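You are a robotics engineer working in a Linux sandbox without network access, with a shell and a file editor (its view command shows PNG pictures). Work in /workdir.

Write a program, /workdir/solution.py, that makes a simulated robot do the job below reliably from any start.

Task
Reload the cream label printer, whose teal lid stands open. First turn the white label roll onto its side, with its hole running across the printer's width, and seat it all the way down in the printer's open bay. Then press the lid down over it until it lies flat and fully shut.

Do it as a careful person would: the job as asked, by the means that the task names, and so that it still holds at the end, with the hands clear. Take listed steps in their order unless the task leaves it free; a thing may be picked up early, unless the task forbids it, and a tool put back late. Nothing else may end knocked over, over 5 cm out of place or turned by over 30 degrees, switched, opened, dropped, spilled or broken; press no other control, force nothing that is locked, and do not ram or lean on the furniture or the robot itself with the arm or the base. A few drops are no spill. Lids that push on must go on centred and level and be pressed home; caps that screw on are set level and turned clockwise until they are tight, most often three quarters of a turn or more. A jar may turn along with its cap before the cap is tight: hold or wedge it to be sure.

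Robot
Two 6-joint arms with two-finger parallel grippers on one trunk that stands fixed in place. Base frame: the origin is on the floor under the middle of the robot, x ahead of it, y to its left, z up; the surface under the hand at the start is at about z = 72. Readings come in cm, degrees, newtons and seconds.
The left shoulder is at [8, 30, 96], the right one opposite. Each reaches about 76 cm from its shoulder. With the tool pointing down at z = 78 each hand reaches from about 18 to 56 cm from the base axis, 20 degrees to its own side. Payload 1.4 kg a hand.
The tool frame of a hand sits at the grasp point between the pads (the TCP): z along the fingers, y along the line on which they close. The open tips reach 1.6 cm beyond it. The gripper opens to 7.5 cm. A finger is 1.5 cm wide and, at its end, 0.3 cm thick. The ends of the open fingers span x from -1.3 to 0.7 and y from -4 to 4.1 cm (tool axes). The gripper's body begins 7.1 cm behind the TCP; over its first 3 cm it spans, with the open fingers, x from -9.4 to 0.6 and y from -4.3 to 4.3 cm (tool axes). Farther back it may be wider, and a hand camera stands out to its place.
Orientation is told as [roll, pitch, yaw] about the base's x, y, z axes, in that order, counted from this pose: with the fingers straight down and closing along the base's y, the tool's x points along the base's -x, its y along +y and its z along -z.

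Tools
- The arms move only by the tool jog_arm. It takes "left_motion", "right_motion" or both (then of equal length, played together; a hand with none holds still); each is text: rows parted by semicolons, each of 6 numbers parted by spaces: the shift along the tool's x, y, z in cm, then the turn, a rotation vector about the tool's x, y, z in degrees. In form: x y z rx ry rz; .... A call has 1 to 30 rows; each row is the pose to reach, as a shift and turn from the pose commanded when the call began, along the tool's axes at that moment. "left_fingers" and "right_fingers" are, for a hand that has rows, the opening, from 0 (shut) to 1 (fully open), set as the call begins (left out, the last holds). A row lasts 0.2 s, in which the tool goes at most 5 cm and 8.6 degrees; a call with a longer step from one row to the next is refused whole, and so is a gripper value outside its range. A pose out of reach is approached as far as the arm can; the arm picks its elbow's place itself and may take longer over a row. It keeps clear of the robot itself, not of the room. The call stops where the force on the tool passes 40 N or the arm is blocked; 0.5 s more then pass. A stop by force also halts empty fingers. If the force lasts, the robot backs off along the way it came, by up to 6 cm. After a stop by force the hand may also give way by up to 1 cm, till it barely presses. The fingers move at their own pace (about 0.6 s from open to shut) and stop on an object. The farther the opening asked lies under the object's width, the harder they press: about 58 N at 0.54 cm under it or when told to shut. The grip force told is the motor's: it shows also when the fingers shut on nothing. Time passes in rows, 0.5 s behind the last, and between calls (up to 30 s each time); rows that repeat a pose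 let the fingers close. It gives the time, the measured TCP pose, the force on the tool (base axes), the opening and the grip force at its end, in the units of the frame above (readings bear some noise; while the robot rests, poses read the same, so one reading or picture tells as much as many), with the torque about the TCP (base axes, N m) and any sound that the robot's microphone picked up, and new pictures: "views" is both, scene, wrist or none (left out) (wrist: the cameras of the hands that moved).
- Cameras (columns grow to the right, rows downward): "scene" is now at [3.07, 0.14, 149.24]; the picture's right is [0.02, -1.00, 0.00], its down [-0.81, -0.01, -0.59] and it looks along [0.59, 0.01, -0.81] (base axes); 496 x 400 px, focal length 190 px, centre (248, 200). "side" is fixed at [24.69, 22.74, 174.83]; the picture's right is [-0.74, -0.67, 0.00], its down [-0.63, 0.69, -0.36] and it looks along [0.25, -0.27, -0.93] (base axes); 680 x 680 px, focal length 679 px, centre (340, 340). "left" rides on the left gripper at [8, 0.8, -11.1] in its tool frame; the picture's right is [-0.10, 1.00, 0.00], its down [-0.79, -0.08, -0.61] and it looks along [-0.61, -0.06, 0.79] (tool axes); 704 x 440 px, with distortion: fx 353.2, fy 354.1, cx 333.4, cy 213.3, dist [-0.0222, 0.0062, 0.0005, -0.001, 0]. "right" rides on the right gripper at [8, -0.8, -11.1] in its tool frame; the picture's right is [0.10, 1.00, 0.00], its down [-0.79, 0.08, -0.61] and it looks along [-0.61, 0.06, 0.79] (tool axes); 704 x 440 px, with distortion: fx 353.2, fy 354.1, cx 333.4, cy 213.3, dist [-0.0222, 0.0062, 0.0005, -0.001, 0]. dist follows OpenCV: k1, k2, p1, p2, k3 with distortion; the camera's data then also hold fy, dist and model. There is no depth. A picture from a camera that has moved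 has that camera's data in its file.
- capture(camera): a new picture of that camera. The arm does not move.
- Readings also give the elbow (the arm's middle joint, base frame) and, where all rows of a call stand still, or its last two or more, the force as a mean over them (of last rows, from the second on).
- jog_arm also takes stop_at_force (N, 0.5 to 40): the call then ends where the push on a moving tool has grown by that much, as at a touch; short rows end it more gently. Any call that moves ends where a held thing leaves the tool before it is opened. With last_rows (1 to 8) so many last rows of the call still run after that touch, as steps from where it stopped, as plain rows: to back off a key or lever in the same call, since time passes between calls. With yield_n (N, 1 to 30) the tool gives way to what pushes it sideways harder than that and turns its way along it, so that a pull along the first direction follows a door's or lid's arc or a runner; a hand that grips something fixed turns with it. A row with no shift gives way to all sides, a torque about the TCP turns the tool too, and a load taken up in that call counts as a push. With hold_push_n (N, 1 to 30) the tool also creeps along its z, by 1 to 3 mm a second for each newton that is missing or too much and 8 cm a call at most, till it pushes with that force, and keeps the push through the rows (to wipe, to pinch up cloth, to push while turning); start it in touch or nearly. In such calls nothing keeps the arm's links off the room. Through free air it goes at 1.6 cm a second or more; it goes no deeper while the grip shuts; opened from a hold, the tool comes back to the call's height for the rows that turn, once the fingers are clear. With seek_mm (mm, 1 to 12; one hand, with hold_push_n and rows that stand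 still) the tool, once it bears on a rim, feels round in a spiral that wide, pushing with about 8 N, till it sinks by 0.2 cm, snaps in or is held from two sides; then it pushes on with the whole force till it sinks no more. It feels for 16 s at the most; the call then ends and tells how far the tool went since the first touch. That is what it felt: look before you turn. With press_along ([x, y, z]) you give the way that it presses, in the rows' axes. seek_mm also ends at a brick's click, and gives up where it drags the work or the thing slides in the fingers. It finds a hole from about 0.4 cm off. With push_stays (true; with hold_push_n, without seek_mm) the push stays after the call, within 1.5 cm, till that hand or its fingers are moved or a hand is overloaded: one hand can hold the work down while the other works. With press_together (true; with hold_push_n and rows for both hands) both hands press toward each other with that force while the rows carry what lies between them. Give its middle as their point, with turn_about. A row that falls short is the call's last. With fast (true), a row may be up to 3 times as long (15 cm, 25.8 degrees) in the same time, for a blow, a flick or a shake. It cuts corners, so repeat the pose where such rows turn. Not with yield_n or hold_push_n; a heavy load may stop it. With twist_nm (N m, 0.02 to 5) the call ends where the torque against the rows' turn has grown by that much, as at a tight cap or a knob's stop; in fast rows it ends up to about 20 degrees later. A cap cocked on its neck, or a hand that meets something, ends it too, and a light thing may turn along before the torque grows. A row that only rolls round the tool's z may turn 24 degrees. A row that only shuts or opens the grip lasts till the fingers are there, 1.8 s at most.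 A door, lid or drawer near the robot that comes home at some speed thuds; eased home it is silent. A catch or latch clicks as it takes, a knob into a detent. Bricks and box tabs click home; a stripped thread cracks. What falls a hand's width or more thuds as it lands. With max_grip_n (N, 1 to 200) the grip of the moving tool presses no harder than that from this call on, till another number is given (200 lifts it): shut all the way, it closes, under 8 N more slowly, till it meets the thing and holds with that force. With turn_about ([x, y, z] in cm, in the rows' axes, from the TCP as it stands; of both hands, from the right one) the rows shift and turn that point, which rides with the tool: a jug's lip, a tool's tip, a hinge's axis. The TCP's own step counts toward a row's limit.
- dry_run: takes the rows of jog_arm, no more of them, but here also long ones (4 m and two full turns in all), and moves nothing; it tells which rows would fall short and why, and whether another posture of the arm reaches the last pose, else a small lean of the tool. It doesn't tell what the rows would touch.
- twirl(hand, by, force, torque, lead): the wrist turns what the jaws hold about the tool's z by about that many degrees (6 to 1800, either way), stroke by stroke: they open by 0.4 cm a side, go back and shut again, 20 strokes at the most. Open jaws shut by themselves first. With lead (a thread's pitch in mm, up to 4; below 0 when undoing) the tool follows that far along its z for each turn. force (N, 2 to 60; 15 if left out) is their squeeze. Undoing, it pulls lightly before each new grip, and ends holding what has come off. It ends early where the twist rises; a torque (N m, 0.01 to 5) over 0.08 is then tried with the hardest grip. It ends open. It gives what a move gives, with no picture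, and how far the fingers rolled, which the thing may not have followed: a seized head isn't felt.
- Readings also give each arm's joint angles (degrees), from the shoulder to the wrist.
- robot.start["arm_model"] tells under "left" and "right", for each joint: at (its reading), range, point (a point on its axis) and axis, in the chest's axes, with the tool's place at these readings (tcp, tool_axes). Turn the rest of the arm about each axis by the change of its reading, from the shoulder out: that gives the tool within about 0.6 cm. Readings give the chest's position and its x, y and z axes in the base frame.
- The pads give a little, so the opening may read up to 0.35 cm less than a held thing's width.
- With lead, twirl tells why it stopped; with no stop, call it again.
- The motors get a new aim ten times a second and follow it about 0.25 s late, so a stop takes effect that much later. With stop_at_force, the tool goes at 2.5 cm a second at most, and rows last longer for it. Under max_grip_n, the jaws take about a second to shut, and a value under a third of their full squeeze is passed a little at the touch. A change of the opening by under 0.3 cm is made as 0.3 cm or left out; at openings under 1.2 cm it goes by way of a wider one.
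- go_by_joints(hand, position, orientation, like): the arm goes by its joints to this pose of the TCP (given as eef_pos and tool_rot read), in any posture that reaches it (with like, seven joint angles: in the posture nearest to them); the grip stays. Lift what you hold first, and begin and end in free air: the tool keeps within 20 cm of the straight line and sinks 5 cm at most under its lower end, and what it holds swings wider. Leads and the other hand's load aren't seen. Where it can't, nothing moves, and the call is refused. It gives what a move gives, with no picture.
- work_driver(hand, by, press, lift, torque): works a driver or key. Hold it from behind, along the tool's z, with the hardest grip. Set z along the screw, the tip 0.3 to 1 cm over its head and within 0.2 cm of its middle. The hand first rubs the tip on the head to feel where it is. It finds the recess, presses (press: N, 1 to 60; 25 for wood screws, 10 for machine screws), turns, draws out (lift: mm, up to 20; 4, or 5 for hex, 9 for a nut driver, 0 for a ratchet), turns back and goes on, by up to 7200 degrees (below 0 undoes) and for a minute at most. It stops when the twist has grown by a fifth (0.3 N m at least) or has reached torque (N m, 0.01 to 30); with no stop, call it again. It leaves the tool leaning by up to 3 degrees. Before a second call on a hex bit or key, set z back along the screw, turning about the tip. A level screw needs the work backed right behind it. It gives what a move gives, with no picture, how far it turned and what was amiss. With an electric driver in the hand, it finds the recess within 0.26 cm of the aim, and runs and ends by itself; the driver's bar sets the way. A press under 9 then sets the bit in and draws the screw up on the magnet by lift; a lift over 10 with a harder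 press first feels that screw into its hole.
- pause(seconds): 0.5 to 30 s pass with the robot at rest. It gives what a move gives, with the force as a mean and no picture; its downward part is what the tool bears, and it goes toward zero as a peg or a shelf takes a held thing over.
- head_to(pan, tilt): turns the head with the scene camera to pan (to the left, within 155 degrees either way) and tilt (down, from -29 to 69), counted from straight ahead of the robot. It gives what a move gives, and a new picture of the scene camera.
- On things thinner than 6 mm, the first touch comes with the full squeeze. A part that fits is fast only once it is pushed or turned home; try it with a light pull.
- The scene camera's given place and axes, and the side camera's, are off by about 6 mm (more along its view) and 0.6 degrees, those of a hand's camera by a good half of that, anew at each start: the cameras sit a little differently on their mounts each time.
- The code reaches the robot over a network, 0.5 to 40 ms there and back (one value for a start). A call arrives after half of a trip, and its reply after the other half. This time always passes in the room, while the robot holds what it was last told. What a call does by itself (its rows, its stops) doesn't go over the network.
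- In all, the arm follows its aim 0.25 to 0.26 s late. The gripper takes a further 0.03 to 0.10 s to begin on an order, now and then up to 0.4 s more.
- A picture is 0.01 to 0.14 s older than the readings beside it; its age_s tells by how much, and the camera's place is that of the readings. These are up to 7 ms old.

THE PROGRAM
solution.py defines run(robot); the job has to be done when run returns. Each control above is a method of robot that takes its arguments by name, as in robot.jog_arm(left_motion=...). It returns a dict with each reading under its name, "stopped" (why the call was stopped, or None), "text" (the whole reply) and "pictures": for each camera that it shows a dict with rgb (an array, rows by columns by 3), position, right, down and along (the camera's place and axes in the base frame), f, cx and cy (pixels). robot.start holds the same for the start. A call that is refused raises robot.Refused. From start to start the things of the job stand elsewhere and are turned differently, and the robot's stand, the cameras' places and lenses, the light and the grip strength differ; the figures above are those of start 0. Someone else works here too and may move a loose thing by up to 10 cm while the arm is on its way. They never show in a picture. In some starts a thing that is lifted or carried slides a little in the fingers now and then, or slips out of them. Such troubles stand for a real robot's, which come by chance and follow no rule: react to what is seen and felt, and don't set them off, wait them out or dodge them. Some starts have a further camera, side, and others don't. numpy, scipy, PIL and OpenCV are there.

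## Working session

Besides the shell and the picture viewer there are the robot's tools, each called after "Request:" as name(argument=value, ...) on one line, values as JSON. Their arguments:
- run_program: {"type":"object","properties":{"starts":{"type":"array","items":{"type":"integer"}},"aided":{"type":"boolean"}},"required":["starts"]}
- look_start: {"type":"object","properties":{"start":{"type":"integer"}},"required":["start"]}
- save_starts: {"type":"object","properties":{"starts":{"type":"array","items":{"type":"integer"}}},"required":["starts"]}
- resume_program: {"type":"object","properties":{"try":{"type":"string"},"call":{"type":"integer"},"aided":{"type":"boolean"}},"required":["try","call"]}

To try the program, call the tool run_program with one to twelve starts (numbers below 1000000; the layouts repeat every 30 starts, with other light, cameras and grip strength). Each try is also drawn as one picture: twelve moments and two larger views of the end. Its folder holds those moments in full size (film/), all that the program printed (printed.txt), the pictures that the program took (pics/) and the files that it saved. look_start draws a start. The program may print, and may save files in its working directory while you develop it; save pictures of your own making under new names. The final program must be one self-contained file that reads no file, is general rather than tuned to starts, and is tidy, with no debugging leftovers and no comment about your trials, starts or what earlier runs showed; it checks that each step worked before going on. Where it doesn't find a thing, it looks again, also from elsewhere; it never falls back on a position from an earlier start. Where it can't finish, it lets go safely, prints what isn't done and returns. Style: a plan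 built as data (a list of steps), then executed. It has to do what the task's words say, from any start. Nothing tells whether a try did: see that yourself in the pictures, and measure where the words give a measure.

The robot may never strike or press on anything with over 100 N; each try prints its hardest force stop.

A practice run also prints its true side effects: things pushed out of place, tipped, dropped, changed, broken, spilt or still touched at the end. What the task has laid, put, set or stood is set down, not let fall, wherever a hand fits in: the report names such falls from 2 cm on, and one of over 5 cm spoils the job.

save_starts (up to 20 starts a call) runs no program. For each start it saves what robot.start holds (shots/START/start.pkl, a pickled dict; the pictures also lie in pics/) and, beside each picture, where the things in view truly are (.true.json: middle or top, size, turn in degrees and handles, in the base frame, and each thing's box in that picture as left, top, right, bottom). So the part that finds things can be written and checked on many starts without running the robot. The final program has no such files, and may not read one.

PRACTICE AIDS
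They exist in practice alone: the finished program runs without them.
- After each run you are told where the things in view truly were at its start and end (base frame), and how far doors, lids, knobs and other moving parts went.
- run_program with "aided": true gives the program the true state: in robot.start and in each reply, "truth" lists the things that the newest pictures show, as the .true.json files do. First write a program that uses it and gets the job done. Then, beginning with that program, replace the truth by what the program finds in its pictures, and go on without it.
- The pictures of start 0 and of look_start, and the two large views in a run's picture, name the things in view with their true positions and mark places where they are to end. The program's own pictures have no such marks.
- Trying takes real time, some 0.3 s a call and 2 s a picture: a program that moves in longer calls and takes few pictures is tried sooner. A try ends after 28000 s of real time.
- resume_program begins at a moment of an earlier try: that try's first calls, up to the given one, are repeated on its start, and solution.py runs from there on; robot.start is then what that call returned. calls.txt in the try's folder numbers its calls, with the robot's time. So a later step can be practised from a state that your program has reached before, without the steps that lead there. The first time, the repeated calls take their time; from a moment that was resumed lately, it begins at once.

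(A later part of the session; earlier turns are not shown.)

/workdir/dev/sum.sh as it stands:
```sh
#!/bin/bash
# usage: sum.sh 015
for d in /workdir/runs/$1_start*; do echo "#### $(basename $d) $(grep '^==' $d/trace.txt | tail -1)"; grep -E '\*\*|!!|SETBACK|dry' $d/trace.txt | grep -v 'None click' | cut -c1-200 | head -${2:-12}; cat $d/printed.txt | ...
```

Request:
run_program(starts=[86,1000,1031,1062,1093,1124,1155,1186,1217,1248,1279,1310])

```text
start 86: the program ran to its end; ended at 143 s after 143 calls; force stops 0; side effects: none; picture: runs/022_start86/film.png
truly, at the start (base frame, cm): label roll middle [23.1, -7.0, 75.6], turned 114.0 degrees; roll bay top [46.5, 12.0, 73.2], turned -90.0 degrees; printer lid middle [57.5, 12.0, 87.9], turned to 100.0 degrees (shut 0.0, open 100.0); scrubbing brush middle [50.7, 28.0, 76.2], turned 0.0 degrees; label printer cord middle [54.2, 25.6, 76.9]; sponge middle [49.0, 38.0, 73.6]; pulp punnet middle [55.0, -27.0, 75.2], turned -92.0 degrees; label printer middle [41.0, 12.0, 76.2], turned -90.0 degrees; sweet potato middle [55.0, -41.1, 74.2], turned 6.0 degrees; print button middle [34.8, 7.8, 81.4], slid to -0.0 (shut 0.0, open 0.3); sweet potato middle [55.0, -47.6, 74.3], turned 2.0 degrees; lot card middle [30.0, -50.0, 72.0], turned -90.0 degrees; spray bottle middle [65.0, 39.0, 85.5], turned -90.0 degrees; label printer plug middle [65.0, 26.0, 74.1], turned -90.0 degrees; red cull tub middle [54.5, -8.0, 78.0], turned -90.0 degrees; sweet potato middle [55.0, -53.9, 74.3], turned -2.0 degrees
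truly, at the end (base frame, cm): label roll middle [47.1, 12.0, 77.2], turned 180.0 degrees; roll bay top [46.5, 12.0, 73.2], turned -90.0 degrees; printer lid middle [46.5, 12.0, 82.6], turned to -0.0 degrees (shut 0.0, open 100.0); sponge middle [49.0, 38.0, 73.6]; scrubbing brush middle [50.7, 28.0, 76.2], turned 0.0 degrees; lot card middle [30.0, -50.0, 72.0], turned -90.0 degrees; label printer cord middle [54.2, 25.6, 76.9]; sweet potato middle [55.0, -41.1, 74.2], turned 6.0 degrees; pulp punnet middle [55.0, -27.0, 75.2], turned -92.0 degrees; sweet potato middle [55.0, -47.6, 74.3], turned 2.0 degrees; label printer middle [41.0, 12.0, 76.2], turned -90.0 degrees; print button middle [34.8, 7.8, 81.4], slid to -0.0 (shut 0.0, open 0.3); spray bottle trigger middle [65.0, 42.7, 94.5], turned to -0.0 degrees (shut 0.0, open 20.0); sweet potato middle [55.0, -53.9, 74.3], turned -2.0 degrees; spray bottle middle [65.0, 39.0, 85.5], turned -90.0 degrees; label printer plug middle [65.0, 26.0, 74.1], turned -90.0 degrees
truly, parts that move: printer lid turns from 0 (shut) to 100 (open) degrees: 100 at the start, -0 to 100 on the way, -0 at the end; print button slides from 0 (shut) to 3 (open) mm: -0 at the start, -0 to -0 on the way, -0 at the end; jog button slides from 0 (shut) to 3 (open) mm: -0 at the start, -0 to -0 on the way, -0 at the end; spray bottle trigger turns from 0 (shut) to 20 (open) degrees: -0 at the start, -0 to -0 on the way, -0 at the end; count reset button slides from 0 (shut) to 3 (open) mm: -0 at the start, -0 to -0 on the way, -0 at the end; inspection light switch turns from 0 (shut) to 90 (open) degrees: 0 at the start, 0 to 0 on the way, 0 at the end; stop button slides from 0 (shut) to 3 (open) mm: -0 at the start, -0 to -0 on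 the way, -0 at the end
The roll is seated and the lid is shut.

start 1000: the program ran to its end; ended at 154 s after 140 calls; force stops 0; side effects: none; picture: runs/022_start1000/film.png
truly, at the start (base frame, cm): label roll middle [39.7, -27.4, 75.6], turned 63.0 degrees; roll bay top [51.5, 7.0, 73.2], turned -90.0 degrees; printer lid middle [62.5, 7.0, 87.9], turned to 100.0 degrees (shut 0.0, open 100.0); sponge middle [54.0, 33.0, 73.6]; scrubbing brush middle [55.7, 23.0, 76.2], turned 0.0 degrees; label printer cord middle [59.2, 20.6, 76.9]; pulp punnet middle [60.0, -32.0, 75.2], turned -92.0 degrees; label printer middle [46.0, 7.0, 76.2], turned -90.0 degrees; print button middle [39.8, 2.8, 81.4], slid to -0.0 (shut 0.0, open 0.3); red cull tub middle [59.5, -13.0, 78.0], turned -90.0 degrees; stamp drawer middle [36.8, -37.0, 59.3], slid to 0.0 (shut 0.0, open 38.0); lot card middle [35.0, -55.0, 72.0], turned -90.0 degrees; spray bottle middle [70.0, 34.0, 85.5], turned -90.0 degrees; spray bottle trigger middle [70.0, 37.7, 94.5], turned to -0.0 degrees (shut 0.0, open 20.0); sweet potato middle [60.0, -52.6, 74.3], turned 2.0 degrees; label printer plug middle [70.0, 21.0, 74.1], turned -90.0 degrees
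truly, at the end (base frame, cm): label roll middle [51.1, 7.0, 77.2], turned 0.0 degrees; roll bay top [51.5, 7.0, 73.2], turned -90.0 degrees; printer lid middle [51.5, 7.0, 82.6], turned to -0.0 degrees (shut 0.0, open 100.0); sponge middle [54.0, 33.0, 73.6]; lot card middle [35.0, -55.0, 72.0], turned -90.0 degrees; scrubbing brush middle [55.7, 23.0, 76.2], turned 0.0 degrees; pulp punnet middle [60.0, -32.0, 75.2], turned -92.0 degrees; sweet potato middle [60.0, -46.1, 74.2], turned 6.0 degrees; label printer cord middle [59.2, 20.6, 76.9]; stamp drawer middle [36.8, -37.0, 59.3], slid to 0.0 (shut 0.0, open 38.0); print button middle [39.8, 2.8, 81.4], slid to -0.0 (shut 0.0, open 0.3); label printer middle [46.0, 7.0, 76.2], turned -90.0 degrees; sweet potato middle [60.0, -52.6, 74.3], turned 2.0 degrees; spray bottle trigger middle [70.0, 37.7, 94.5], turned to -0.0 degrees (shut 0.0, open 20.0); red cull tub middle [59.5, -13.0, 78.0], turned -90.0 degrees; spray bottle middle [70.0, 34.0, 85.5], turned -90.0 degrees
truly, parts that move: printer lid turns from 0 (shut) to 100 (open) degrees: 100 at the start, -0 to 100 on the way, -0 at the end; print button slides from 0 (shut) to 3 (open) mm: -0 at the start, -0 to -0 on the way, -0 at the end; stamp drawer slides from 0 (shut) to 380 (open) mm: 0 at the start, 0 to 0 on the way, 0 at the end; spray bottle trigger turns from 0 (shut) to 20 (open) degrees: -0 at the start, -0 to -0 on the way, -0 at the end; label drawer slides from 0 (shut) to 380 (open) mm: 0 at the start, 0 to 0 on the way, 0 at the end
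The roll is seated and the lid is shut.

start 1031: the program ran to its end; ended at 150 s after 140 calls; force stops 0; side effects: none; picture: runs/022_start1031/film.png
truly, at the start (base frame, cm): label roll middle [29.9, -12.9, 75.6], turned 122.0 degrees; roll bay top [46.5, 12.0, 73.2], turned -90.0 degrees; printer lid middle [57.5, 12.0, 87.9], turned to 100.0 degrees (shut 0.0, open 100.0); scrubbing brush middle [50.7, 28.0, 76.2], turned 0.0 degrees; label printer cord middle [54.2, 25.6, 76.9]; sponge middle [49.0, 38.0, 73.6]; pulp punnet middle [55.0, -27.0, 75.2], turned -92.0 degrees; label printer middle [41.0, 12.0, 76.2], turned -90.0 degrees; sweet potato middle [55.0, -41.1, 74.2], turned 6.0 degrees; print button middle [34.8, 7.8, 81.4], slid to -0.0 (shut 0.0, open 0.3); sweet potato middle [55.0, -47.6, 74.3], turned 2.0 degrees; spray bottle middle [65.0, 39.0, 85.5], turned -90.0 degrees; lot card middle [30.0, -50.0, 72.0], turned -90.0 degrees; spray bottle trigger middle [65.0, 42.7, 94.5], turned to -0.0 degrees (shut 0.0, open 20.0); red cull tub middle [54.5, -8.0, 78.0], turned -90.0 degrees; label printer plug middle [65.0, 26.0, 74.1], turned -90.0 degrees
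truly, at the end (base frame, cm): label roll middle [46.7, 11.9, 77.2], turned 0.0 degrees; roll bay top [46.5, 12.0, 73.2], turned -90.0 degrees; printer lid middle [46.5, 12.0, 82.6], turned to -0.0 degrees (shut 0.0, open 100.0); sponge middle [49.0, 38.0, 73.6]; lot card middle [30.0, -50.0, 72.0], turned -90.0 degrees; scrubbing brush middle [50.7, 28.0, 76.2], turned 0.0 degrees; sweet potato middle [55.0, -41.1, 74.2], turned 6.0 degrees; label printer cord middle [54.2, 25.6, 76.9]; sweet potato middle [55.0, -47.6, 74.3], turned 2.0 degrees; pulp punnet middle [55.0, -27.0, 75.2], turned -92.0 degrees; label printer middle [41.0, 12.0, 76.2], turned -90.0 degrees; print button middle [34.8, 7.8, 81.4], slid to -0.0 (shut 0.0, open 0.3); spray bottle trigger middle [65.0, 42.7, 94.5], turned to -0.0 degrees (shut 0.0, open 20.0); sweet potato middle [55.0, -53.9, 74.3], turned -2.0 degrees; spray bottle middle [65.0, 39.0, 85.5], turned -90.0 degrees; label printer plug middle [65.0, 26.0, 74.1], turned -90.0 degrees
truly, parts that move: printer lid turns from 0 (shut) to 100 (open) degrees: 100 at the start, -0 to 100 on the way, -0 at the end; print button slides from 0 (shut) to 3 (open) mm: -0 at the start, -0 to -0 on the way, -0 at the end; spray bottle trigger turns from 0 (shut) to 20 (open) degrees: -0 at the start, -0 to -0 on the way, -0 at the end; label drawer slides from 0 (shut) to 380 (open) mm: 0 at the start, 0 to 0 on the way, 0 at the end; count reset button slides from 0 (shut) to 3 (open) mm: -0 at the start, -0 to -0 on the way, -0 at the end; jog button slides from 0 (shut) to 3 (open) mm: -0 at the start, -0 to -0 on the way, -0 at the end; inspection light switch turns from 0 (shut) to 90 (open) degrees: 0 at the start, 0 to 0 on the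 way, 0 at the end; stop button slides from 0 (shut) to 3 (open) mm: -0 at the start, -0 to -0 on the way, -0 at the end
The roll is seated and the lid is shut.

start 1062: the program ran to its end; ended at 143 s after 133 calls; force stops 0; side effects: none; picture: runs/022_start1062/film.png
truly, at the start (base frame, cm): label roll middle [34.1, -8.2, 75.6], turned 62.0 degrees; roll bay top [51.5, 12.0, 73.2], turned -90.0 degrees; printer lid middle [62.5, 12.0, 87.9], turned to 100.0 degrees (shut 0.0, open 100.0); scrubbing brush middle [55.7, 28.0, 76.2], turned 0.0 degrees; sponge middle [54.0, 38.0, 73.6]; label printer cord middle [59.2, 25.6, 76.9]; label printer middle [46.0, 12.0, 76.2], turned -90.0 degrees; print button middle [39.8, 7.8, 81.4], slid to -0.0 (shut 0.0, open 0.3); pulp punnet middle [60.0, -27.0, 75.2], turned -92.0 degrees; lot card middle [35.0, -50.0, 72.0], turned -90.0 degrees; sweet potato middle [60.0, -41.1, 74.2], turned 6.0 degrees; stamp drawer middle [36.8, -32.0, 59.3], slid to 0.0 (shut 0.0, open 38.0); sweet potato middle [60.0, -47.6, 74.3], turned 2.0 degrees; red cull tub middle [59.5, -8.0, 78.0], turned -90.0 degrees; spray bottle middle [70.0, 39.0, 85.5], turned -90.0 degrees; label printer plug middle [70.0, 26.0, 74.1], turned -90.0 degrees
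truly, at the end (base frame, cm): label roll middle [51.4, 12.0, 77.2], turned 0.0 degrees; roll bay top [51.5, 12.0, 73.2], turned -90.0 degrees; printer lid middle [51.5, 12.0, 82.6], turned to -0.0 degrees (shut 0.0, open 100.0); lot card middle [35.0, -50.0, 72.0], turned -90.0 degrees; sponge middle [54.0, 38.0, 73.6]; scrubbing brush middle [55.7, 28.0, 76.2], turned 0.0 degrees; print button middle [39.8, 7.8, 81.4], slid to -0.0 (shut 0.0, open 0.3); label printer cord middle [59.2, 25.6, 76.9]; label printer middle [46.0, 12.0, 76.2], turned -90.0 degrees; sweet potato middle [60.0, -41.1, 74.2], turned 6.0 degrees; pulp punnet middle [60.0, -27.0, 75.2], turned -92.0 degrees; sweet potato middle [60.0, -47.6, 74.3], turned 2.0 degrees; stamp drawer middle [36.8, -32.0, 59.3], slid to 0.0 (shut 0.0, open 38.0); sweet potato middle [60.0, -53.9, 74.3], turned -2.0 degrees; spray bottle trigger middle [70.0, 42.7, 94.5], turned to -0.0 degrees (shut 0.0, open 20.0); spray bottle middle [70.0, 39.0, 85.5], turned -90.0 degrees
truly, parts that move: printer lid turns from 0 (shut) to 100 (open) degrees: 100 at the start, -0 to 100 on the way, -0 at the end; print button slides from 0 (shut) to 3 (open) mm: -0 at the start, -0 to -0 on the way, -0 at the end; stamp drawer slides from 0 (shut) to 380 (open) mm: 0 at the start, 0 to 0 on the way, 0 at the end; label drawer slides from 0 (shut) to 380 (open) mm: 0 at the start, 0 to 0 on the way, 0 at the end; spray bottle trigger turns from 0 (shut) to 20 (open) degrees: -0 at the start, -0 to -0 on the way, -0 at the end
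The roll is seated and the lid is shut.

start 1093: the program ran to its end; ended at 145 s after 132 calls; force stops 0; side effects: none; picture: runs/022_start1093/film.png
truly, at the start (base frame, cm): label roll middle [34.5, -10.1, 75.6], turned 64.0 degrees; roll bay top [51.5, 12.0, 73.2], turned -90.0 degrees; printer lid middle [62.5, 12.0, 87.9], turned to 100.0 degrees (shut 0.0, open 100.0); scrubbing brush middle [55.7, 28.0, 76.2], turned 0.0 degrees; sponge middle [54.0, 38.0, 73.6]; label printer middle [46.0, 12.0, 76.2], turned -90.0 degrees; label printer cord middle [59.2, 25.6, 76.9]; print button middle [39.8, 7.8, 81.4], slid to -0.0 (shut 0.0, open 0.3); pulp punnet middle [60.0, -27.0, 75.2], turned -92.0 degrees; lot card middle [35.0, -50.0, 72.0], turned -90.0 degrees; sweet potato middle [60.0, -41.1, 74.2], turned 6.0 degrees; stamp drawer middle [36.8, -32.0, 59.3], slid to 0.0 (shut 0.0, open 38.0); sweet potato middle [60.0, -47.6, 74.3], turned 2.0 degrees; red cull tub middle [59.5, -8.0, 78.0], turned -90.0 degrees; spray bottle middle [70.0, 39.0, 85.5], turned -90.0 degrees; label drawer middle [36.8, 14.5, 59.3], slid to 0.0 (shut 0.0, open 38.0)
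truly, at the end (base frame, cm): label roll middle [52.5, 11.9, 77.2], turned 0.0 degrees; roll bay top [51.5, 12.0, 73.2], turned -90.0 degrees; printer lid middle [51.5, 12.0, 82.6], turned to -0.0 degrees (shut 0.0, open 100.0); lot card middle [35.0, -50.0, 72.0], turned -90.0 degrees; sponge middle [54.0, 38.0, 73.6]; scrubbing brush middle [55.7, 28.0, 76.2], turned 0.0 degrees; print button middle [39.8, 7.8, 81.4], slid to -0.0 (shut 0.0, open 0.3); label printer cord middle [59.2, 25.6, 76.9]; label printer middle [46.0, 12.0, 76.2], turned -90.0 degrees; sweet potato middle [60.0, -41.1, 74.2], turned 6.0 degrees; pulp punnet middle [60.0, -27.0, 75.2], turned -92.0 degrees; sweet potato middle [60.0, -47.6, 74.3], turned 2.0 degrees; stamp drawer middle [36.8, -32.0, 59.3], slid to 0.0 (shut 0.0, open 38.0); sweet potato middle [60.0, -53.9, 74.3], turned -2.0 degrees; spray bottle trigger middle [70.0, 42.7, 94.5], turned to -0.0 degrees (shut 0.0, open 20.0); spray bottle middle [70.0, 39.0, 85.5], turned -90.0 degrees
truly, parts that move: printer lid turns from 0 (shut) to 100 (open) degrees: 100 at the start, -0 to 100 on the way, -0 at the end; print button slides from 0 (shut) to 3 (open) mm: -0 at the start, -0 to -0 on the way, -0 at the end; stamp drawer slides from 0 (shut) to 380 (open) mm: 0 at the start, 0 to 0 on the way, 0 at the end; label drawer slides from 0 (shut) to 380 (open) mm: 0 at the start, 0 to 0 on the way, 0 at the end; spray bottle trigger turns from 0 (shut) to 20 (open) degrees: -0 at the start, -0 to -0 on the way, -0 at the end
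The roll is seated and the lid is shut.

start 1124: the program ran to its end; ended at 141 s after 133 calls; force stops 0; side effects: none; picture: runs/022_start1124/film.png
truly, at the start (base frame, cm): label roll middle [30.1, -21.6, 75.6], turned -145.0 degrees; roll bay top [51.5, 12.0, 73.2], turned -90.0 degrees; printer lid middle [62.5, 12.0, 87.9], turned to 100.0 degrees (shut 0.0, open 100.0); scrubbing brush middle [55.7, 28.0, 76.2], turned 0.0 degrees; sponge middle [54.0, 38.0, 73.6]; label printer cord middle [59.2, 25.6, 76.9]; label printer middle [46.0, 12.0, 76.2], turned -90.0 degrees; print button middle [39.8, 7.8, 81.4], slid to -0.0 (shut 0.0, open 0.3); pulp punnet middle [60.0, -27.0, 75.2], turned -92.0 degrees; lot card middle [35.0, -50.0, 72.0], turned -90.0 degrees; sweet potato middle [60.0, -41.1, 74.2], turned 6.0 degrees; stamp drawer middle [36.8, -32.0, 59.3], slid to 0.0 (shut 0.0, open 38.0); sweet potato middle [60.0, -47.6, 74.3], turned 2.0 degrees; red cull tub middle [59.5, -8.0, 78.0], turned -90.0 degrees; spray bottle middle [70.0, 39.0, 85.5], turned -90.0 degrees; spray bottle trigger middle [70.0, 42.7, 94.5], turned to -0.0 degrees (shut 0.0, open 20.0)
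truly, at the end (base frame, cm): label roll middle [51.4, 12.0, 77.2], turned -180.0 degrees; roll bay top [51.5, 12.0, 73.2], turned -90.0 degrees; printer lid middle [51.5, 12.0, 82.6], turned to -0.0 degrees (shut 0.0, open 100.0); lot card middle [35.0, -50.0, 72.0], turned -90.0 degrees; sponge middle [54.0, 38.0, 73.6]; scrubbing brush middle [55.7, 28.0, 76.2], turned 0.0 degrees; print button middle [39.8, 7.8, 81.4], slid to -0.0 (shut 0.0, open 0.3); label printer cord middle [59.2, 25.6, 76.9]; label printer middle [46.0, 12.0, 76.2], turned -90.0 degrees; sweet potato middle [60.0, -41.1, 74.2], turned 6.0 degrees; sweet potato middle [60.0, -47.6, 74.3], turned 2.0 degrees; pulp punnet middle [60.0, -27.0, 75.2], turned -92.0 degrees; stamp drawer middle [36.8, -32.0, 59.3], slid to 0.0 (shut 0.0, open 38.0); sweet potato middle [60.0, -53.9, 74.3], turned -2.0 degrees; spray bottle trigger middle [70.0, 42.7, 94.5], turned to -0.0 degrees (shut 0.0, open 20.0); spray bottle middle [70.0, 39.0, 85.5], turned -90.0 degrees
truly, parts that move: printer lid turns from 0 (shut) to 100 (open) degrees: 100 at the start, -0 to 100 on the way, -0 at the end; print button slides from 0 (shut) to 3 (open) mm: -0 at the start, -0 to -0 on the way, -0 at the end; stamp drawer slides from 0 (shut) to 380 (open) mm: 0 at the start, 0 to 0 on the way, 0 at the end; spray bottle trigger turns from 0 (shut) to 20 (open) degrees: -0 at the start, -0 to -0 on the way, -0 at the end; label drawer slides from 0 (shut) to 380 (open) mm: 0 at the start, 0 to 0 on the way, 0 at the end
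The roll is seated and the lid is shut.

start 1155: the program ran to its end; ended at 156 s after 138 calls; force stops 0; side effects: none; picture: runs/022_start1155/film.png
truly, at the start (base frame, cm): label roll middle [32.6, -4.9, 75.6], turned -9.0 degrees; roll bay top [56.5, 12.0, 73.2], turned -90.0 degrees; printer lid middle [67.5, 12.0, 87.9], turned to 100.0 degrees (shut 0.0, open 100.0); print button middle [44.8, 7.8, 81.4], slid to -0.0 (shut 0.0, open 0.3); scrubbing brush middle [60.7, 28.0, 76.2], turned 0.0 degrees; label printer middle [51.0, 12.0, 76.2], turned -90.0 degrees; sponge middle [59.0, 38.0, 73.6]; lot card middle [40.0, -50.0, 72.0], turned -90.0 degrees; label printer cord middle [64.2, 25.6, 76.9]; pulp punnet middle [65.0, -27.0, 75.2], turned -92.0 degrees; stamp drawer middle [41.8, -32.0, 59.3], slid to 0.0 (shut 0.0, open 38.0); sweet potato middle [65.0, -41.1, 74.2], turned 6.0 degrees; sweet potato middle [65.0, -47.6, 74.3], turned 2.0 degrees; label drawer middle [41.8, 14.5, 59.3], slid to 0.0 (shut 0.0, open 38.0); red cull tub middle [64.5, -8.0, 78.0], turned -90.0 degrees; spray bottle middle [75.0, 39.0, 85.5], turned -90.0 degrees
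truly, at the end (base frame, cm): label roll middle [57.3, 11.7, 77.2], turned -1.0 degrees; roll bay top [56.5, 12.0, 73.2], turned -90.0 degrees; printer lid middle [56.5, 12.0, 82.6], turned to -0.0 degrees (shut 0.0, open 100.0); lot card middle [40.0, -50.0, 72.0], turned -90.0 degrees; sponge middle [59.0, 38.0, 73.6]; print button middle [44.8, 7.8, 81.4], slid to -0.0 (shut 0.0, open 0.3); scrubbing brush middle [60.7, 28.0, 76.2], turned 0.0 degrees; label printer middle [51.0, 12.0, 76.2], turned -90.0 degrees; stamp drawer middle [41.8, -32.0, 59.3], slid to 0.0 (shut 0.0, open 38.0); label printer cord middle [64.2, 25.6, 76.9]; sweet potato middle [65.0, -41.1, 74.2], turned 6.0 degrees; sweet potato middle [65.0, -47.6, 74.3], turned 2.0 degrees; pulp punnet middle [65.0, -27.0, 75.2], turned -92.0 degrees; sweet potato middle [65.0, -53.9, 74.3], turned -2.0 degrees; label drawer middle [41.8, 14.5, 59.3], slid to 0.0 (shut 0.0, open 38.0); spray bottle trigger middle [75.0, 42.7, 94.5], turned to -0.0 degrees (shut 0.0, open 20.0)
truly, parts that move: printer lid turns from 0 (shut) to 100 (open) degrees: 100 at the start, -0 to 100 on the way, -0 at the end; print button slides from 0 (shut) to 3 (open) mm: -0 at the start, -0 to -0 on the way, -0 at the end; stamp drawer slides from 0 (shut) to 380 (open) mm: 0 at the start, 0 to 0 on the way, 0 at the end; label drawer slides from 0 (shut) to 380 (open) mm: 0 at the start, 0 to 0 on the way, 0 at the end; spray bottle trigger turns from 0 (shut) to 20 (open) degrees: -0 at the start, -0 to -0 on the way, -0 at the end; start button slides from 0 (shut) to 3 (open) mm: -0 at the start, -0 to -0 on the way, -0 at the end
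The roll is seated and the lid is shut.

start 1186: the program ran to its end; ended at 168 s after 165 calls; force stops 0; side effects: none; picture: runs/022_start1186/film.png
truly, at the start (base frame, cm): label roll middle [32.1, -22.5, 75.6], turned 33.0 degrees; roll bay top [46.5, 7.0, 73.2], turned -90.0 degrees; printer lid middle [57.5, 7.0, 87.9], turned to 100.0 degrees (shut 0.0, open 100.0); sponge middle [49.0, 33.0, 73.6]; scrubbing brush middle [50.7, 23.0, 76.2], turned 0.0 degrees; label printer cord middle [54.2, 20.6, 76.9]; pulp punnet middle [55.0, -32.0, 75.2], turned -92.0 degrees; red cull tub middle [54.5, -13.0, 78.0], turned -90.0 degrees; sweet potato middle [55.0, -46.1, 74.2], turned 6.0 degrees; label printer middle [41.0, 7.0, 76.2], turned -90.0 degrees; spray bottle middle [65.0, 34.0, 85.5], turned -90.0 degrees; print button middle [34.8, 2.8, 81.4], slid to -0.0 (shut 0.0, open 0.3); sweet potato middle [55.0, -52.6, 74.3], turned 2.0 degrees; label printer plug middle [65.0, 21.0, 74.1], turned -90.0 degrees; lot card middle [30.0, -55.0, 72.0], turned -90.0 degrees; sweet potato middle [55.0, -58.9, 74.3], turned -2.0 degrees
truly, at the end (base frame, cm): label roll middle [46.6, 7.0, 77.2], turned 1.0 degrees; roll bay top [46.5, 7.0, 73.2], turned -90.0 degrees; printer lid middle [46.5, 7.0, 82.6], turned to -0.0 degrees (shut 0.0, open 100.0); sponge middle [49.0, 33.0, 73.6]; scrubbing brush middle [50.7, 23.0, 76.2], turned 0.0 degrees; lot card middle [30.0, -55.0, 72.0], turned -90.0 degrees; pulp punnet middle [55.0, -32.0, 75.2], turned -92.0 degrees; sweet potato middle [55.0, -46.1, 74.2], turned 6.0 degrees; label printer cord middle [54.2, 20.6, 76.9]; spray bottle trigger middle [65.0, 37.7, 94.5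], turned to -0.0 degrees (shut 0.0, open 20.0); sweet potato middle [55.0, -52.6, 74.3], turned 2.0 degrees; spray bottle middle [65.0, 34.0, 85.5], turned -90.0 degrees; label printer middle [41.0, 7.0, 76.2], turned -90.0 degrees; print button middle [34.8, 2.8, 81.4], slid to -0.0 (shut 0.0, open 0.3); red cull tub middle [54.5, -13.0, 78.0], turned -90.0 degrees; sweet potato middle [55.0, -58.9, 74.3], turned -2.0 degrees
truly, parts that move: printer lid turns from 0 (shut) to 100 (open) degrees: 100 at the start, -0 to 100 on the way, -0 at the end; print button slides from 0 (shut) to 3 (open) mm: -0 at the start, -0 to -0 on the way, -0 at the end; stop button slides from 0 (shut) to 3 (open) mm: -0 at the start, -0 to -0 on the way, -0 at the end; label drawer slides from 0 (shut) to 380 (open) mm: 0 at the start, 0 to 0 on the way, 0 at the end; start button slides from 0 (shut) to 3 (open) mm: -0 at the start, -0 to -0 on the way, -0 at the end; spray bottle trigger turns from 0 (shut) to 20 (open) degrees: -0 at the start, -0 to -0 on the way, -0 at the end; jog button slides from 0 (shut) to 3 (open) mm: -0 at the start, -0 to -0 on the way, -0 at the end; count reset button slides from 0 (shut) to 3 (open) mm: -0 at the start, -0 to -0 on the way, -0 at the end
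Could not take the roll by its ends: a finger came down on the roll.
The roll is seated and the lid is shut.

start 1217: the program ran to its end; ended at 153 s after 139 calls; force stops 0; side effects: none; picture: runs/022_start1217/film.png
truly, at the start (base frame, cm): label roll middle [33.4, -11.0, 75.6], turned -150.0 degrees; roll bay top [46.5, 7.0, 73.2], turned -90.0 degrees; printer lid middle [57.5, 7.0, 87.9], turned to 100.0 degrees (shut 0.0, open 100.0); sponge middle [49.0, 33.0, 73.6]; scrubbing brush middle [50.7, 23.0, 76.2], turned 0.0 degrees; label printer cord middle [54.2, 20.6, 76.9]; pulp punnet middle [55.0, -32.0, 75.2], turned -92.0 degrees; red cull tub middle [54.5, -13.0, 78.0], turned -90.0 degrees; label printer middle [41.0, 7.0, 76.2], turned -90.0 degrees; sweet potato middle [55.0, -46.1, 74.2], turned 6.0 degrees; spray bottle middle [65.0, 34.0, 85.5], turned -90.0 degrees; print button middle [34.8, 2.8, 81.4], slid to -0.0 (shut 0.0, open 0.3); label printer plug middle [65.0, 21.0, 74.1], turned -90.0 degrees; sweet potato middle [55.0, -52.6, 74.3], turned 2.0 degrees; lot card middle [30.0, -55.0, 72.0], turned -90.0 degrees; sweet potato middle [55.0, -58.9, 74.3], turned -2.0 degrees
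truly, at the end (base frame, cm): label roll middle [46.1, 7.0, 77.2], turned 180.0 degrees; roll bay top [46.5, 7.0, 73.2], turned -90.0 degrees; printer lid middle [46.5, 7.0, 82.6], turned to -0.0 degrees (shut 0.0, open 100.0); sponge middle [49.0, 33.0, 73.6]; scrubbing brush middle [50.7, 23.0, 76.2], turned 0.0 degrees; lot card middle [30.0, -55.0, 72.0], turned -90.0 degrees; pulp punnet middle [55.0, -32.0, 75.2], turned -92.0 degrees; sweet potato middle [55.0, -46.1, 74.2], turned 6.0 degrees; label printer cord middle [54.2, 20.6, 76.9]; spray bottle trigger middle [65.0, 37.7, 94.5], turned to -0.0 degrees (shut 0.0, open 20.0); sweet potato middle [55.0, -52.6, 74.3], turned 2.0 degrees; spray bottle middle [65.0, 34.0, 85.5], turned -90.0 degrees; label printer middle [41.0, 7.0, 76.2], turned -90.0 degrees; red cull tub middle [54.5, -13.0, 78.0], turned -90.0 degrees; print button middle [34.8, 2.8, 81.4], slid to -0.0 (shut 0.0, open 0.3); sweet potato middle [55.0, -58.9, 74.3], turned -2.0 degrees
truly, parts that move: printer lid turns from 0 (shut) to 100 (open) degrees: 100 at the start, -0 to 100 on the way, -0 at the end; print button slides from 0 (shut) to 3 (open) mm: -0 at the start, -0 to -0 on the way, -0 at the end; stop button slides from 0 (shut) to 3 (open) mm: -0 at the start, -0 to -0 on the way, -0 at the end; start button slides from 0 (shut) to 3 (open) mm: -0 at the start, -0 to -0 on the way, -0 at the end; jog button slides from 0 (shut) to 3 (open) mm: -0 at the start, -0 to -0 on the way, -0 at the end; count reset button slides from 0 (shut) to 3 (open) mm: -0 at the start, -0 to -0 on the way, -0 at the end; spray bottle trigger turns from 0 (shut) to 20 (open) degrees: -0 at the start, -0 to -0 on the way, -0 at the end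; inspection light switch turns from 0 (shut) to 90 (open) degrees: 0 at the start, 0 to 0 on the way, 0 at the end
The roll is seated and the lid is shut.

start 1248: the program ran to its end; ended at 153 s after 139 calls; force stops 0; side effects: none; picture: runs/022_start1248/film.png
truly, at the start (base frame, cm): label roll middle [26.7, -7.6, 75.6], turned 160.0 degrees; roll bay top [46.5, 7.0, 73.2], turned -90.0 degrees; printer lid middle [57.5, 7.0, 87.9], turned to 100.0 degrees (shut 0.0, open 100.0); sponge middle [49.0, 33.0, 73.6]; scrubbing brush middle [50.7, 23.0, 76.2], turned 0.0 degrees; label printer cord middle [54.2, 20.6, 76.9]; pulp punnet middle [55.0, -32.0, 75.2], turned -92.0 degrees; red cull tub middle [54.5, -13.0, 78.0], turned -90.0 degrees; sweet potato middle [55.0, -46.1, 74.2], turned 6.0 degrees; label printer middle [41.0, 7.0, 76.2], turned -90.0 degrees; spray bottle middle [65.0, 34.0, 85.5], turned -90.0 degrees; spray bottle trigger middle [65.0, 37.7, 94.5], turned to -0.0 degrees (shut 0.0, open 20.0); print button middle [34.8, 2.8, 81.4], slid to -0.0 (shut 0.0, open 0.3); sweet potato middle [55.0, -52.6, 74.3], turned 2.0 degrees; label printer plug middle [65.0, 21.0, 74.1], turned -90.0 degrees; lot card middle [30.0, -55.0, 72.0], turned -90.0 degrees
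truly, at the end (base frame, cm): label roll middle [46.1, 6.9, 77.2], turned 180.0 degrees; roll bay top [46.5, 7.0, 73.2], turned -90.0 degrees; printer lid middle [46.5, 7.0, 82.6], turned to -0.0 degrees (shut 0.0, open 100.0); sponge middle [49.0, 33.0, 73.6]; scrubbing brush middle [50.7, 23.0, 76.2], turned 0.0 degrees; pulp punnet middle [55.2, -32.1, 75.2], turned -91.0 degrees; lot card middle [30.0, -55.0, 72.0], turned -90.0 degrees; sweet potato middle [55.0, -46.1, 74.2], turned 6.0 degrees; label printer cord middle [54.2, 20.6, 76.9]; spray bottle trigger middle [65.0, 37.7, 94.5], turned to -0.0 degrees (shut 0.0, open 20.0); sweet potato middle [55.0, -52.6, 74.3], turned 2.0 degrees; spray bottle middle [65.0, 34.0, 85.5], turned -90.0 degrees; label printer middle [41.0, 7.0, 76.2], turned -90.0 degrees; red cull tub middle [54.5, -13.0, 78.0], turned -90.0 degrees; print button middle [34.8, 2.8, 81.4], slid to -0.0 (shut 0.0, open 0.3); sweet potato middle [55.0, -58.9, 74.3], turned -2.0 degrees
truly, parts that move: printer lid turns from 0 (shut) to 100 (open) degrees: 100 at the start, -0 to 100 on the way, -0 at the end; spray bottle trigger turns from 0 (shut) to 20 (open) degrees: -0 at the start, -0 to -0 on the way, -0 at the end; print button slides from 0 (shut) to 3 (open) mm: -0 at the start, -0 to -0 on the way, -0 at the end; label drawer slides from 0 (shut) to 380 (open) mm: 0 at the start, 0 to 0 on the way, 0 at the end; start button slides from 0 (shut) to 3 (open) mm: -0 at the start, -0 to -0 on the way, -0 at the end; jog button slides from 0 (shut) to 3 (open) mm: -0 at the start, -0 to -0 on the way, -0 at the end; count reset button slides from 0 (shut) to 3 (open) mm: -0 at the start, -0 to -0 on the way, -0 at the end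; stop button slides from 0 (shut) to 3 (open) mm: -0 at the start, -0 to -0 on the way, -0 at the end
The roll is seated and the lid is shut.

start 1279: the program ran to its end; ended at 144 s after 133 calls; force stops 0; side effects: none; picture: runs/022_start1279/film.png
truly, at the start (base frame, cm): label roll middle [30.0, -3.3, 75.6], turned -151.0 degrees; roll bay top [56.5, 17.0, 73.2], turned -90.0 degrees; printer lid middle [67.5, 17.0, 87.9], turned to 100.0 degrees (shut 0.0, open 100.0); print button middle [44.8, 12.8, 81.4], slid to -0.0 (shut 0.0, open 0.3); label printer middle [51.0, 17.0, 76.2], turned -90.0 degrees; lot card middle [40.0, -45.0, 72.0], turned -90.0 degrees; scrubbing brush middle [60.7, 33.0, 76.2], turned 0.0 degrees; label printer cord middle [64.2, 30.6, 76.9]; sponge middle [59.0, 43.0, 73.6]; sweet potato middle [65.0, -36.1, 74.2], turned 6.0 degrees; stamp drawer middle [41.8, -27.0, 59.3], slid to 0.0 (shut 0.0, open 38.0); pulp punnet middle [65.0, -22.0, 75.2], turned -92.0 degrees; sweet potato middle [65.0, -42.6, 74.3], turned 2.0 degrees; label drawer middle [41.8, 19.5, 59.3], slid to 0.0 (shut 0.0, open 38.0); sweet potato middle [65.0, -48.9, 74.3], turned -2.0 degrees; label printer plug middle [75.0, 31.0, 74.1], turned -90.0 degrees
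truly, at the end (base frame, cm): label roll middle [56.7, 17.1, 77.2], turned 180.0 degrees; roll bay top [56.5, 17.0, 73.2], turned -90.0 degrees; printer lid middle [56.5, 17.0, 82.6], turned to -0.0 degrees (shut 0.0, open 100.0); lot card middle [40.0, -45.0, 72.0], turned -90.0 degrees; print button middle [44.8, 12.8, 81.4], slid to -0.0 (shut 0.0, open 0.3); label printer middle [51.0, 17.0, 76.2], turned -90.0 degrees; scrubbing brush middle [60.7, 33.0, 76.2], turned 0.0 degrees; sponge middle [59.0, 43.0, 73.6]; label printer cord middle [64.2, 30.6, 76.9]; sweet potato middle [65.0, -36.1, 74.2], turned 6.0 degrees; stamp drawer middle [41.8, -27.0, 59.3], slid to 0.0 (shut 0.0, open 38.0); sweet potato middle [65.0, -42.6, 74.3], turned 2.0 degrees; label drawer middle [41.8, 19.5, 59.3], slid to 0.0 (shut 0.0, open 38.0); sweet potato middle [65.0, -48.9, 74.3], turned -2.0 degrees; pulp punnet middle [65.0, -22.0, 75.2], turned -92.0 degrees; spray bottle trigger middle [75.0, 47.7, 94.5], turned to -0.0 degrees (shut 0.0, open 20.0)
truly, parts that move: printer lid turns from 0 (shut) to 100 (open) degrees: 100 at the start, -0 to 100 on the way, -0 at the end; print button slides from 0 (shut) to 3 (open) mm: -0 at the start, -0 to -0 on the way, -0 at the end; stamp drawer slides from 0 (shut) to 380 (open) mm: 0 at the start, 0 to 0 on the way, 0 at the end; label drawer slides from 0 (shut) to 380 (open) mm: 0 at the start, 0 to 0 on the way, 0 at the end; spray bottle trigger turns from 0 (shut) to 20 (open) degrees: -0 at the start, -0 to -0 on the way, -0 at the end
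The roll is seated and the lid is shut.

start 1310: the program ran to its end; ended at 236 s after 234 calls; force stops 0; side effects: none; picture: runs/022_start1310/film.png
truly, at the start (base frame, cm): label roll middle [35.7, -3.3, 75.6], turned -21.0 degrees; roll bay top [51.5, 12.0, 73.2], turned -90.0 degrees; printer lid middle [62.5, 12.0, 87.9], turned to 100.0 degrees (shut 0.0, open 100.0); scrubbing brush middle [55.7, 28.0, 76.2], turned 0.0 degrees; sponge middle [54.0, 38.0, 73.6]; label printer middle [46.0, 12.0, 76.2], turned -90.0 degrees; label printer cord middle [59.2, 25.6, 76.9]; print button middle [39.8, 7.8, 81.4], slid to -0.0 (shut 0.0, open 0.3); pulp punnet middle [60.0, -27.0, 75.2], turned -92.0 degrees; lot card middle [35.0, -50.0, 72.0], turned -90.0 degrees; sweet potato middle [60.0, -41.1, 74.2], turned 6.0 degrees; stamp drawer middle [36.8, -32.0, 59.3], slid to 0.0 (shut 0.0, open 38.0); sweet potato middle [60.0, -47.6, 74.3], turned 2.0 degrees; spray bottle middle [70.0, 39.0, 85.5], turned -90.0 degrees; red cull tub middle [59.5, -8.0, 78.0], turned -90.0 degrees; label drawer middle [36.8, 14.5, 59.3], slid to 0.0 (shut 0.0, open 38.0)
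truly, at the end (base frame, cm): label roll middle [52.2, 11.9, 77.2], turned 0.0 degrees; roll bay top [51.5, 12.0, 73.2], turned -90.0 degrees; printer lid middle [51.5, 12.0, 82.6], turned to -0.0 degrees (shut 0.0, open 100.0); lot card middle [35.0, -50.0, 72.0], turned -90.0 degrees; sponge middle [54.0, 38.0, 73.6]; scrubbing brush middle [55.7, 28.0, 76.2], turned 0.0 degrees; print button middle [39.8, 7.8, 81.4], slid to -0.0 (shut 0.0, open 0.3); label printer cord middle [59.2, 25.6, 76.9]; sweet potato middle [60.0, -41.1, 74.2], turned 6.0 degrees; label printer middle [46.0, 12.0, 76.2], turned -90.0 degrees; sweet potato middle [60.0, -47.6, 74.3], turned 2.0 degrees; pulp punnet middle [60.0, -27.0, 75.2], turned -92.0 degrees; stamp drawer middle [36.8, -32.0, 59.3], slid to 0.0 (shut 0.0, open 38.0); sweet potato middle [60.0, -53.9, 74.3], turned -2.0 degrees; spray bottle trigger middle [70.0, 42.7, 94.5], turned to -0.0 degrees (shut 0.0, open 20.0); spray bottle middle [70.0, 39.0, 85.5], turned -90.0 degrees
truly, parts that move: printer lid turns from 0 (shut) to 100 (open) degrees: 100 at the start, -0 to 100 on the way, -0 at the end; print button slides from 0 (shut) to 3 (open) mm: -0 at the start, -0 to -0 on the way, -0 at the end; stamp drawer slides from 0 (shut) to 380 (open) mm: 0 at the start, 0 to 0 on the way, 0 at the end; label drawer slides from 0 (shut) to 380 (open) mm: 0 at the start, 0 to 0 on the way, 0 at the end; spray bottle trigger turns from 0 (shut) to 20 (open) degrees: -0 at the start, -0 to -0 on the way, -0 at the end
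Could not take the roll by its ends: a finger came down on the roll.
Could not take the roll by its ends: the left arm doesn't reach far enough.
The roll is seated and the lid is shut.
```

```bash
cd /workdir && dev/sum.sh 022 8 | grep -v dry; echo; awk '/== check that the roll lies/,0' runs/022_start1310/trace.txt | grep -v dry | cut -c1-170 | head -70
```

```text
#### 022_start1000 == take the hands away call 139 t 150.2
   ** slid 25 [ 0.34  0.02  0.08 -1.21  4.17 -0.03]
   ** slid 31 [ 0.2  -0.11  0.39  0.35  1.08 -0.04]
The roll is seated and the lid is shut.
#### 022_start1031 == take the hands away call 139 t 146.7
   ** slid 26 [ 0.31  0.03  0.08 -1.22  3.89 -0.02]
The roll is seated and the lid is shut.
#### 022_start1062 == take the hands away call 132 t 140.3
The roll is seated and the lid is shut.
#### 022_start1093 == take the hands away call 131 t 142.0
   ** slid 25 [ 0.41  0.01  0.11 -1.66  5.14 -0.04]
   ** slid 76 [ 0.31 -0.04 -0.15 -0.04 -0.    0.07]
   ** slid 78 [ 0.1   0.    0.37 -0.07  0.01 -0.02]
   ** slid 80 [ 0.1   0.02  0.43 -0.36  0.01 -0.21]
The roll is seated and the lid is shut.
#### 022_start1124 == take the hands away call 132 t 138.5
The roll is seated and the lid is shut.
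#### 022_start1155 == take the hands away call 137 t 152.7
   ** slid 80 [ 0.1  -0.01  0.34  0.02 -0.01  0.21]
The roll is seated and the lid is shut.
#### 022_start1186 == take the hands away call 164 t 164.9
   ** slid 31 [ 0.33 -0.1   0.22  0.8   2.79 -0.08]
   SETBACK a finger came down on the roll call 68
Could not take the roll by its ends: a finger came down on the roll.
The roll is seated and the lid is shut.
#### 022_start1217 == take the hands away call 138 t 150.2
   ** slid 26 [ 0.44  0.02  0.09 -1.52  5.56 -0.06]
The roll is seated and the lid is shut.
#### 022_start1248 == take the hands away call 138 t 149.5
   !! SHORT 84 row 7 (row 7: joint 4 at its end (1 is at the shoulder); short by 0.8 cm and 0.0 degrees)
   ** slid 87 [ 0.11  0.01  0.39 -0.12 -0.    0.05]
The roll is seated and the lid is shut.
#### 022_start1279 == take the hands away call 132 t 141.8
The roll is seated and the lid is shut.
#### 022_start1310 == take the hands away call 233 t 232.8
   SETBACK a finger came down on the roll call 83
   !! SHORT 137 row 1 (row 1: the arm would meet the robot's body; short by 0.4 cm and 0.0 degrees)
   SETBACK the left arm doesn't reach far enough call 137
Could not take the roll by its ends: a finger came down on the roll.
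Could not take the roll by its ends: the left arm doesn't reach far enough.
The roll is seated and the lid is shut.
#### 022_start86 == take the hands away call 142 t 139.6
The roll is seated and the lid is shut.

== check that the roll lies on its side call 50 t 55.6
   grip for [33.87 -5.24 76.  ] -98.16280662012727 ('left', array([ -0., -28.,  -8.]))
   locate #12 roll_edges share 0.97 at [32.75 -6.46 76.55] moved [-1.12 -1.22  0.55 -0.85  0.13  2.7 ] true None None None
   w 7.5 4.84 twist [-0.26  0.48  4.01] [-1.83 -2.8   0.03]
== take the roll by its ends call 53 t 58.5
   locate #13 roll_edges share 0.97 at [32.89 -6.11 76.44] moved [ 0.12  0.18 -0.08  0.11 -0.01  0.17] true None None None
   lower left -0.42 calls 8 err [ 0.14 -0.18  0.42 -0.43 -0.4  -0.32] lag [ 0.02 -0.04 -0.35]
   locate #14 roll_edges share 0.97 at [32.9  -6.12 76.49] moved [0.01 0.   0.04 0.06 0.01 0.14] true None None None
   lower left 0.38 calls 18 err [-0.08  0.16 -0.38  0.34  0.29 -0.  ] lag [-0.87  1.31 -1.34]
   SETBACK a finger came down on the roll call 83
   w 7.48 4.84 twist [-0.1   0.48  3.93] [-1.83 -2.8   0.03]
== find the roll call 84 t 87.0
   grip for [32.9  -6.13 76.49] -95.149303748141 ('left', array([  0., -28.,  -5.]))
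   locate #15 roll_edges share 0.99 at [32.7  -5.41 76.58] moved [-0.2   0.72  0.1  -0.18  0.02 -2.84] true None None None
   w 7.5 4.84 twist [-0.26  0.47  4.01] [-1.83 -2.8   0.03]
== find the bay call 88 t 89.2
   locate #16 printer_edges share 0.87 at [46.22 11.89 72.06] moved [-0.04  0.07 -0.07  0.66 -0.04 -0.34] true None None None
   locate #17 printer_edges share 0.96 at [46.24 11.89 72.11] moved [0.03 0.18 0.06 0.27 0.05 0.22] true None None None
   w 7.5 4.84 twist [0.63 0.49 3.57] [-1.83 -2.8   0.03]
== check that the roll lies on its side call 92 t 94.0
   grip for [32.7  -5.37 76.59] -97.98845558312532 ('left', array([  0., -28.,  -8.]))
   locate #18 roll_edges share 0.96 at [32.73 -5.48 76.56] moved [ 0.03 -0.11 -0.03 -0.92  0.14  0.03] true None None None
   w 7.5 4.84 twist [-0.19  0.47  4.01] [-1.83 -2.8   0.03]
== take the roll by its ends call 95 t 97.0
   locate #19 roll_edges share 0.97 at [32.83 -5.09 76.48] moved [ 0.07  0.2  -0.08  0.07 -0.01  0.09] true None None None
   lower left -0.18 calls 6 err [-0.   -0.05  0.18 -0.13  0.22 -0.02] lag [ 0.02  0.21 -0.6 ]
   locate #20 roll_edges share 0.96 at [32.66 -5.25 76.51] moved [-0.16 -0.14  0.03  0.04 -0.   -0.08] true None None None
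   lower left 0.17 calls 27 err [-0.13  0.13 -0.17  0.02  0.41  0.15] lag [-1.97  1.93 -3.01]
   !! SHORT 137 row 1 (row 1: the arm would meet the robot's body; short by 0.4 cm and 0.0 degrees)
   SETBACK the left arm doesn't reach far enough call 137
   w 7.48 4.84 twist [-0.08  0.47  3.96] [-1.83 -2.8   0.03]
== find the roll call 138 t 135.9
   grip for [32.66 -5.25 76.51] -97.94662900855401 ('left', array([  0., -18.,  -8.]))
   locate #21 roll_edges share 0.99 at [31.48 -2.96 76.54] moved [-1.18  2.29  0.03 -0.19  0.02 -4.67] true None None None
   w 7.5 4.84 twist [-0.26  0.45  4.01] [-1.83 -2.8   0.03]
== find the bay call 143 t 138.1
   locate #22 printer_edges share 0.87 at [46.24 11.83 72.11] moved [-0.01  0.03  0.    0.65 -0.14 -0.37] true None None None
   locate #23 printer_edges share 0.97 at [46.2  11.85 72.1 ] moved [0.01 0.18 0.01 0.18 0.11 0.07] true None None None
   w 7.5 4.84 twist [0.47 0.49 3.48] [-1.83 -2.8   0.03]
== check that the roll lies on its side call 147 t 142.5
   grip for [31.49 -2.92 76.55] -102.62129824489992 ('left', array([  0., -18., -13.]))
   locate #24 roll_edges share 0.96 at [31.42 -3.07 76.47] moved [-0.07 -0.15 -0.07 -0.73  0.16  0.32] true None None None
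   w 7.5 4.84 twist [-0.23  0.48  3.72] [-1.83 -2.8   0.03]
== take the roll by its ends call 151 t 145.3
   locate #25 roll_edges share 0.96 at [31.59 -2.69 76.43] moved [ 0.13  0.21 -0.05  0.12 -0.03  0.22] true None None None
   lower left -0.04 calls 4 err [-0.04 -0.05  0.04 -0.14 -0.12 -0.14] lag [ 0.02  0.05 -0.18]
   locate #26 roll_edges share 0.90 at [31.59 -2.71 76.44] moved [ 0.01  0.    0.02  0.14 -0.03  0.19] true None None None
   lower left -0.03 calls 7 err [-0.06 -0.08  0.03 -0.09 -0.03 -0.08] lag [-0.18  0.17 -0.62]
   lower left 0.03 calls 4 err [ 0.01 -0.   -0.03 -0.09 -0.03  0.02] lag [-0.16  0.13 -0.58]
   locate #27 roll_edges share 0.95 at [31.55 -2.73 76.37] moved [-0.04 -0.   -0.07 -0.12  0.01 -0.23] true None None None
   w 7.17 4.84 twist [0.01 0.48 3.64] [-1.83 -2.8   0.03]
== lower the roll into the bay call 173 t 164.1
   locate #28 roll_edges share 0.96 at [30.89 -1.96 87.44] moved [-0.    0.01  0.    0.11 -0.02  0.1 ] true None None None
   locate #29 roll_edges share 0.96 at [50.59 12.07 87.89] moved [-0.01  0.01  0.    0.09 -0.04  0.18] true None None None
   locate #30 roll_edges share 0.93 at [51.73 11.83 86.3 ] moved [-0.    0.01  0.    0.07 -0.03  0.03] true None None None
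   locate #31 printer_edges share 0.97 at [46.39 12.02 72.02] moved [ 0.15  0.23 -0.09  0.2  -0.6   0.18] true None None None
   lower left -0.26 calls 2 err [ 0.14 -0.06  0.26 -0.01 -0.74  0.09] lag [ 0.89 -0.31  1.56]
   locate #32 roll_edges share 0.96 at [51.51 11.97 85.  ] moved [ 0.01 -0.01 -0.01 -0.09 -0.06 -0.14] true None None None
   locate #33 printer_edges share 0.97 at [46.16 12.02 72.09] moved [-0.04  0.04  0.02  0.47 -0.15 -0.06] true None None None
   lower left -0.29 calls 0 err [ 0.05 -0.16  0.29  0.55 -0.89  0.18] lag [ 0.89 -0.31  1.56]
   lower left -0.03 calls 12 err [-0.01  0.01  0.03  0.14  0.09 -0.  ] lag [ 0.72 -0.32  0.63]
   lower left 0.10 calls 4 err [-0.    0.02 -0.1   0.05 -0.02 -0.05] lag [ 0.6  -0.17  0.35]
   locate #34 roll_edges share 0.84 at [51.63 11.78 81.2 ] moved [ 0.01 -0.01 -0.   -0.11 -0.   -0.17] true None None None
   locate #35 printer_edges share 0.89 at [46.11 11.74 72.09] moved [ 0.   -0.13 -0.01 -0.15  0.19 -0.12] true None None None
   lower left 0.06 calls 6 err [-0.06  0.08 -0.06  0.1  -0.01  0.02] lag [ 0.64 -0.11  0.26]
   w 7.5 4.84 twist [0.47 1.05 3.4 ] [-1.83 -2.8   0.03]
== check that the roll is seated call 208 t 197.8
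   locate #36 printer_edges share 0.82 at [45.94 11.54 72.06] moved [-0.22 -0.23 -0.01 -0.14  0.44 -0.16] true None None None
   locate #37 outline share 1.00 at [52.23 11.45 77.52] moved [ 0.64 -0.09  0.24 -0.03  0.    0.13] true None None None
   w 7.5 4.84 twist [0.29 0.61 3.29] [-1.83 -2.8   0.03]
```

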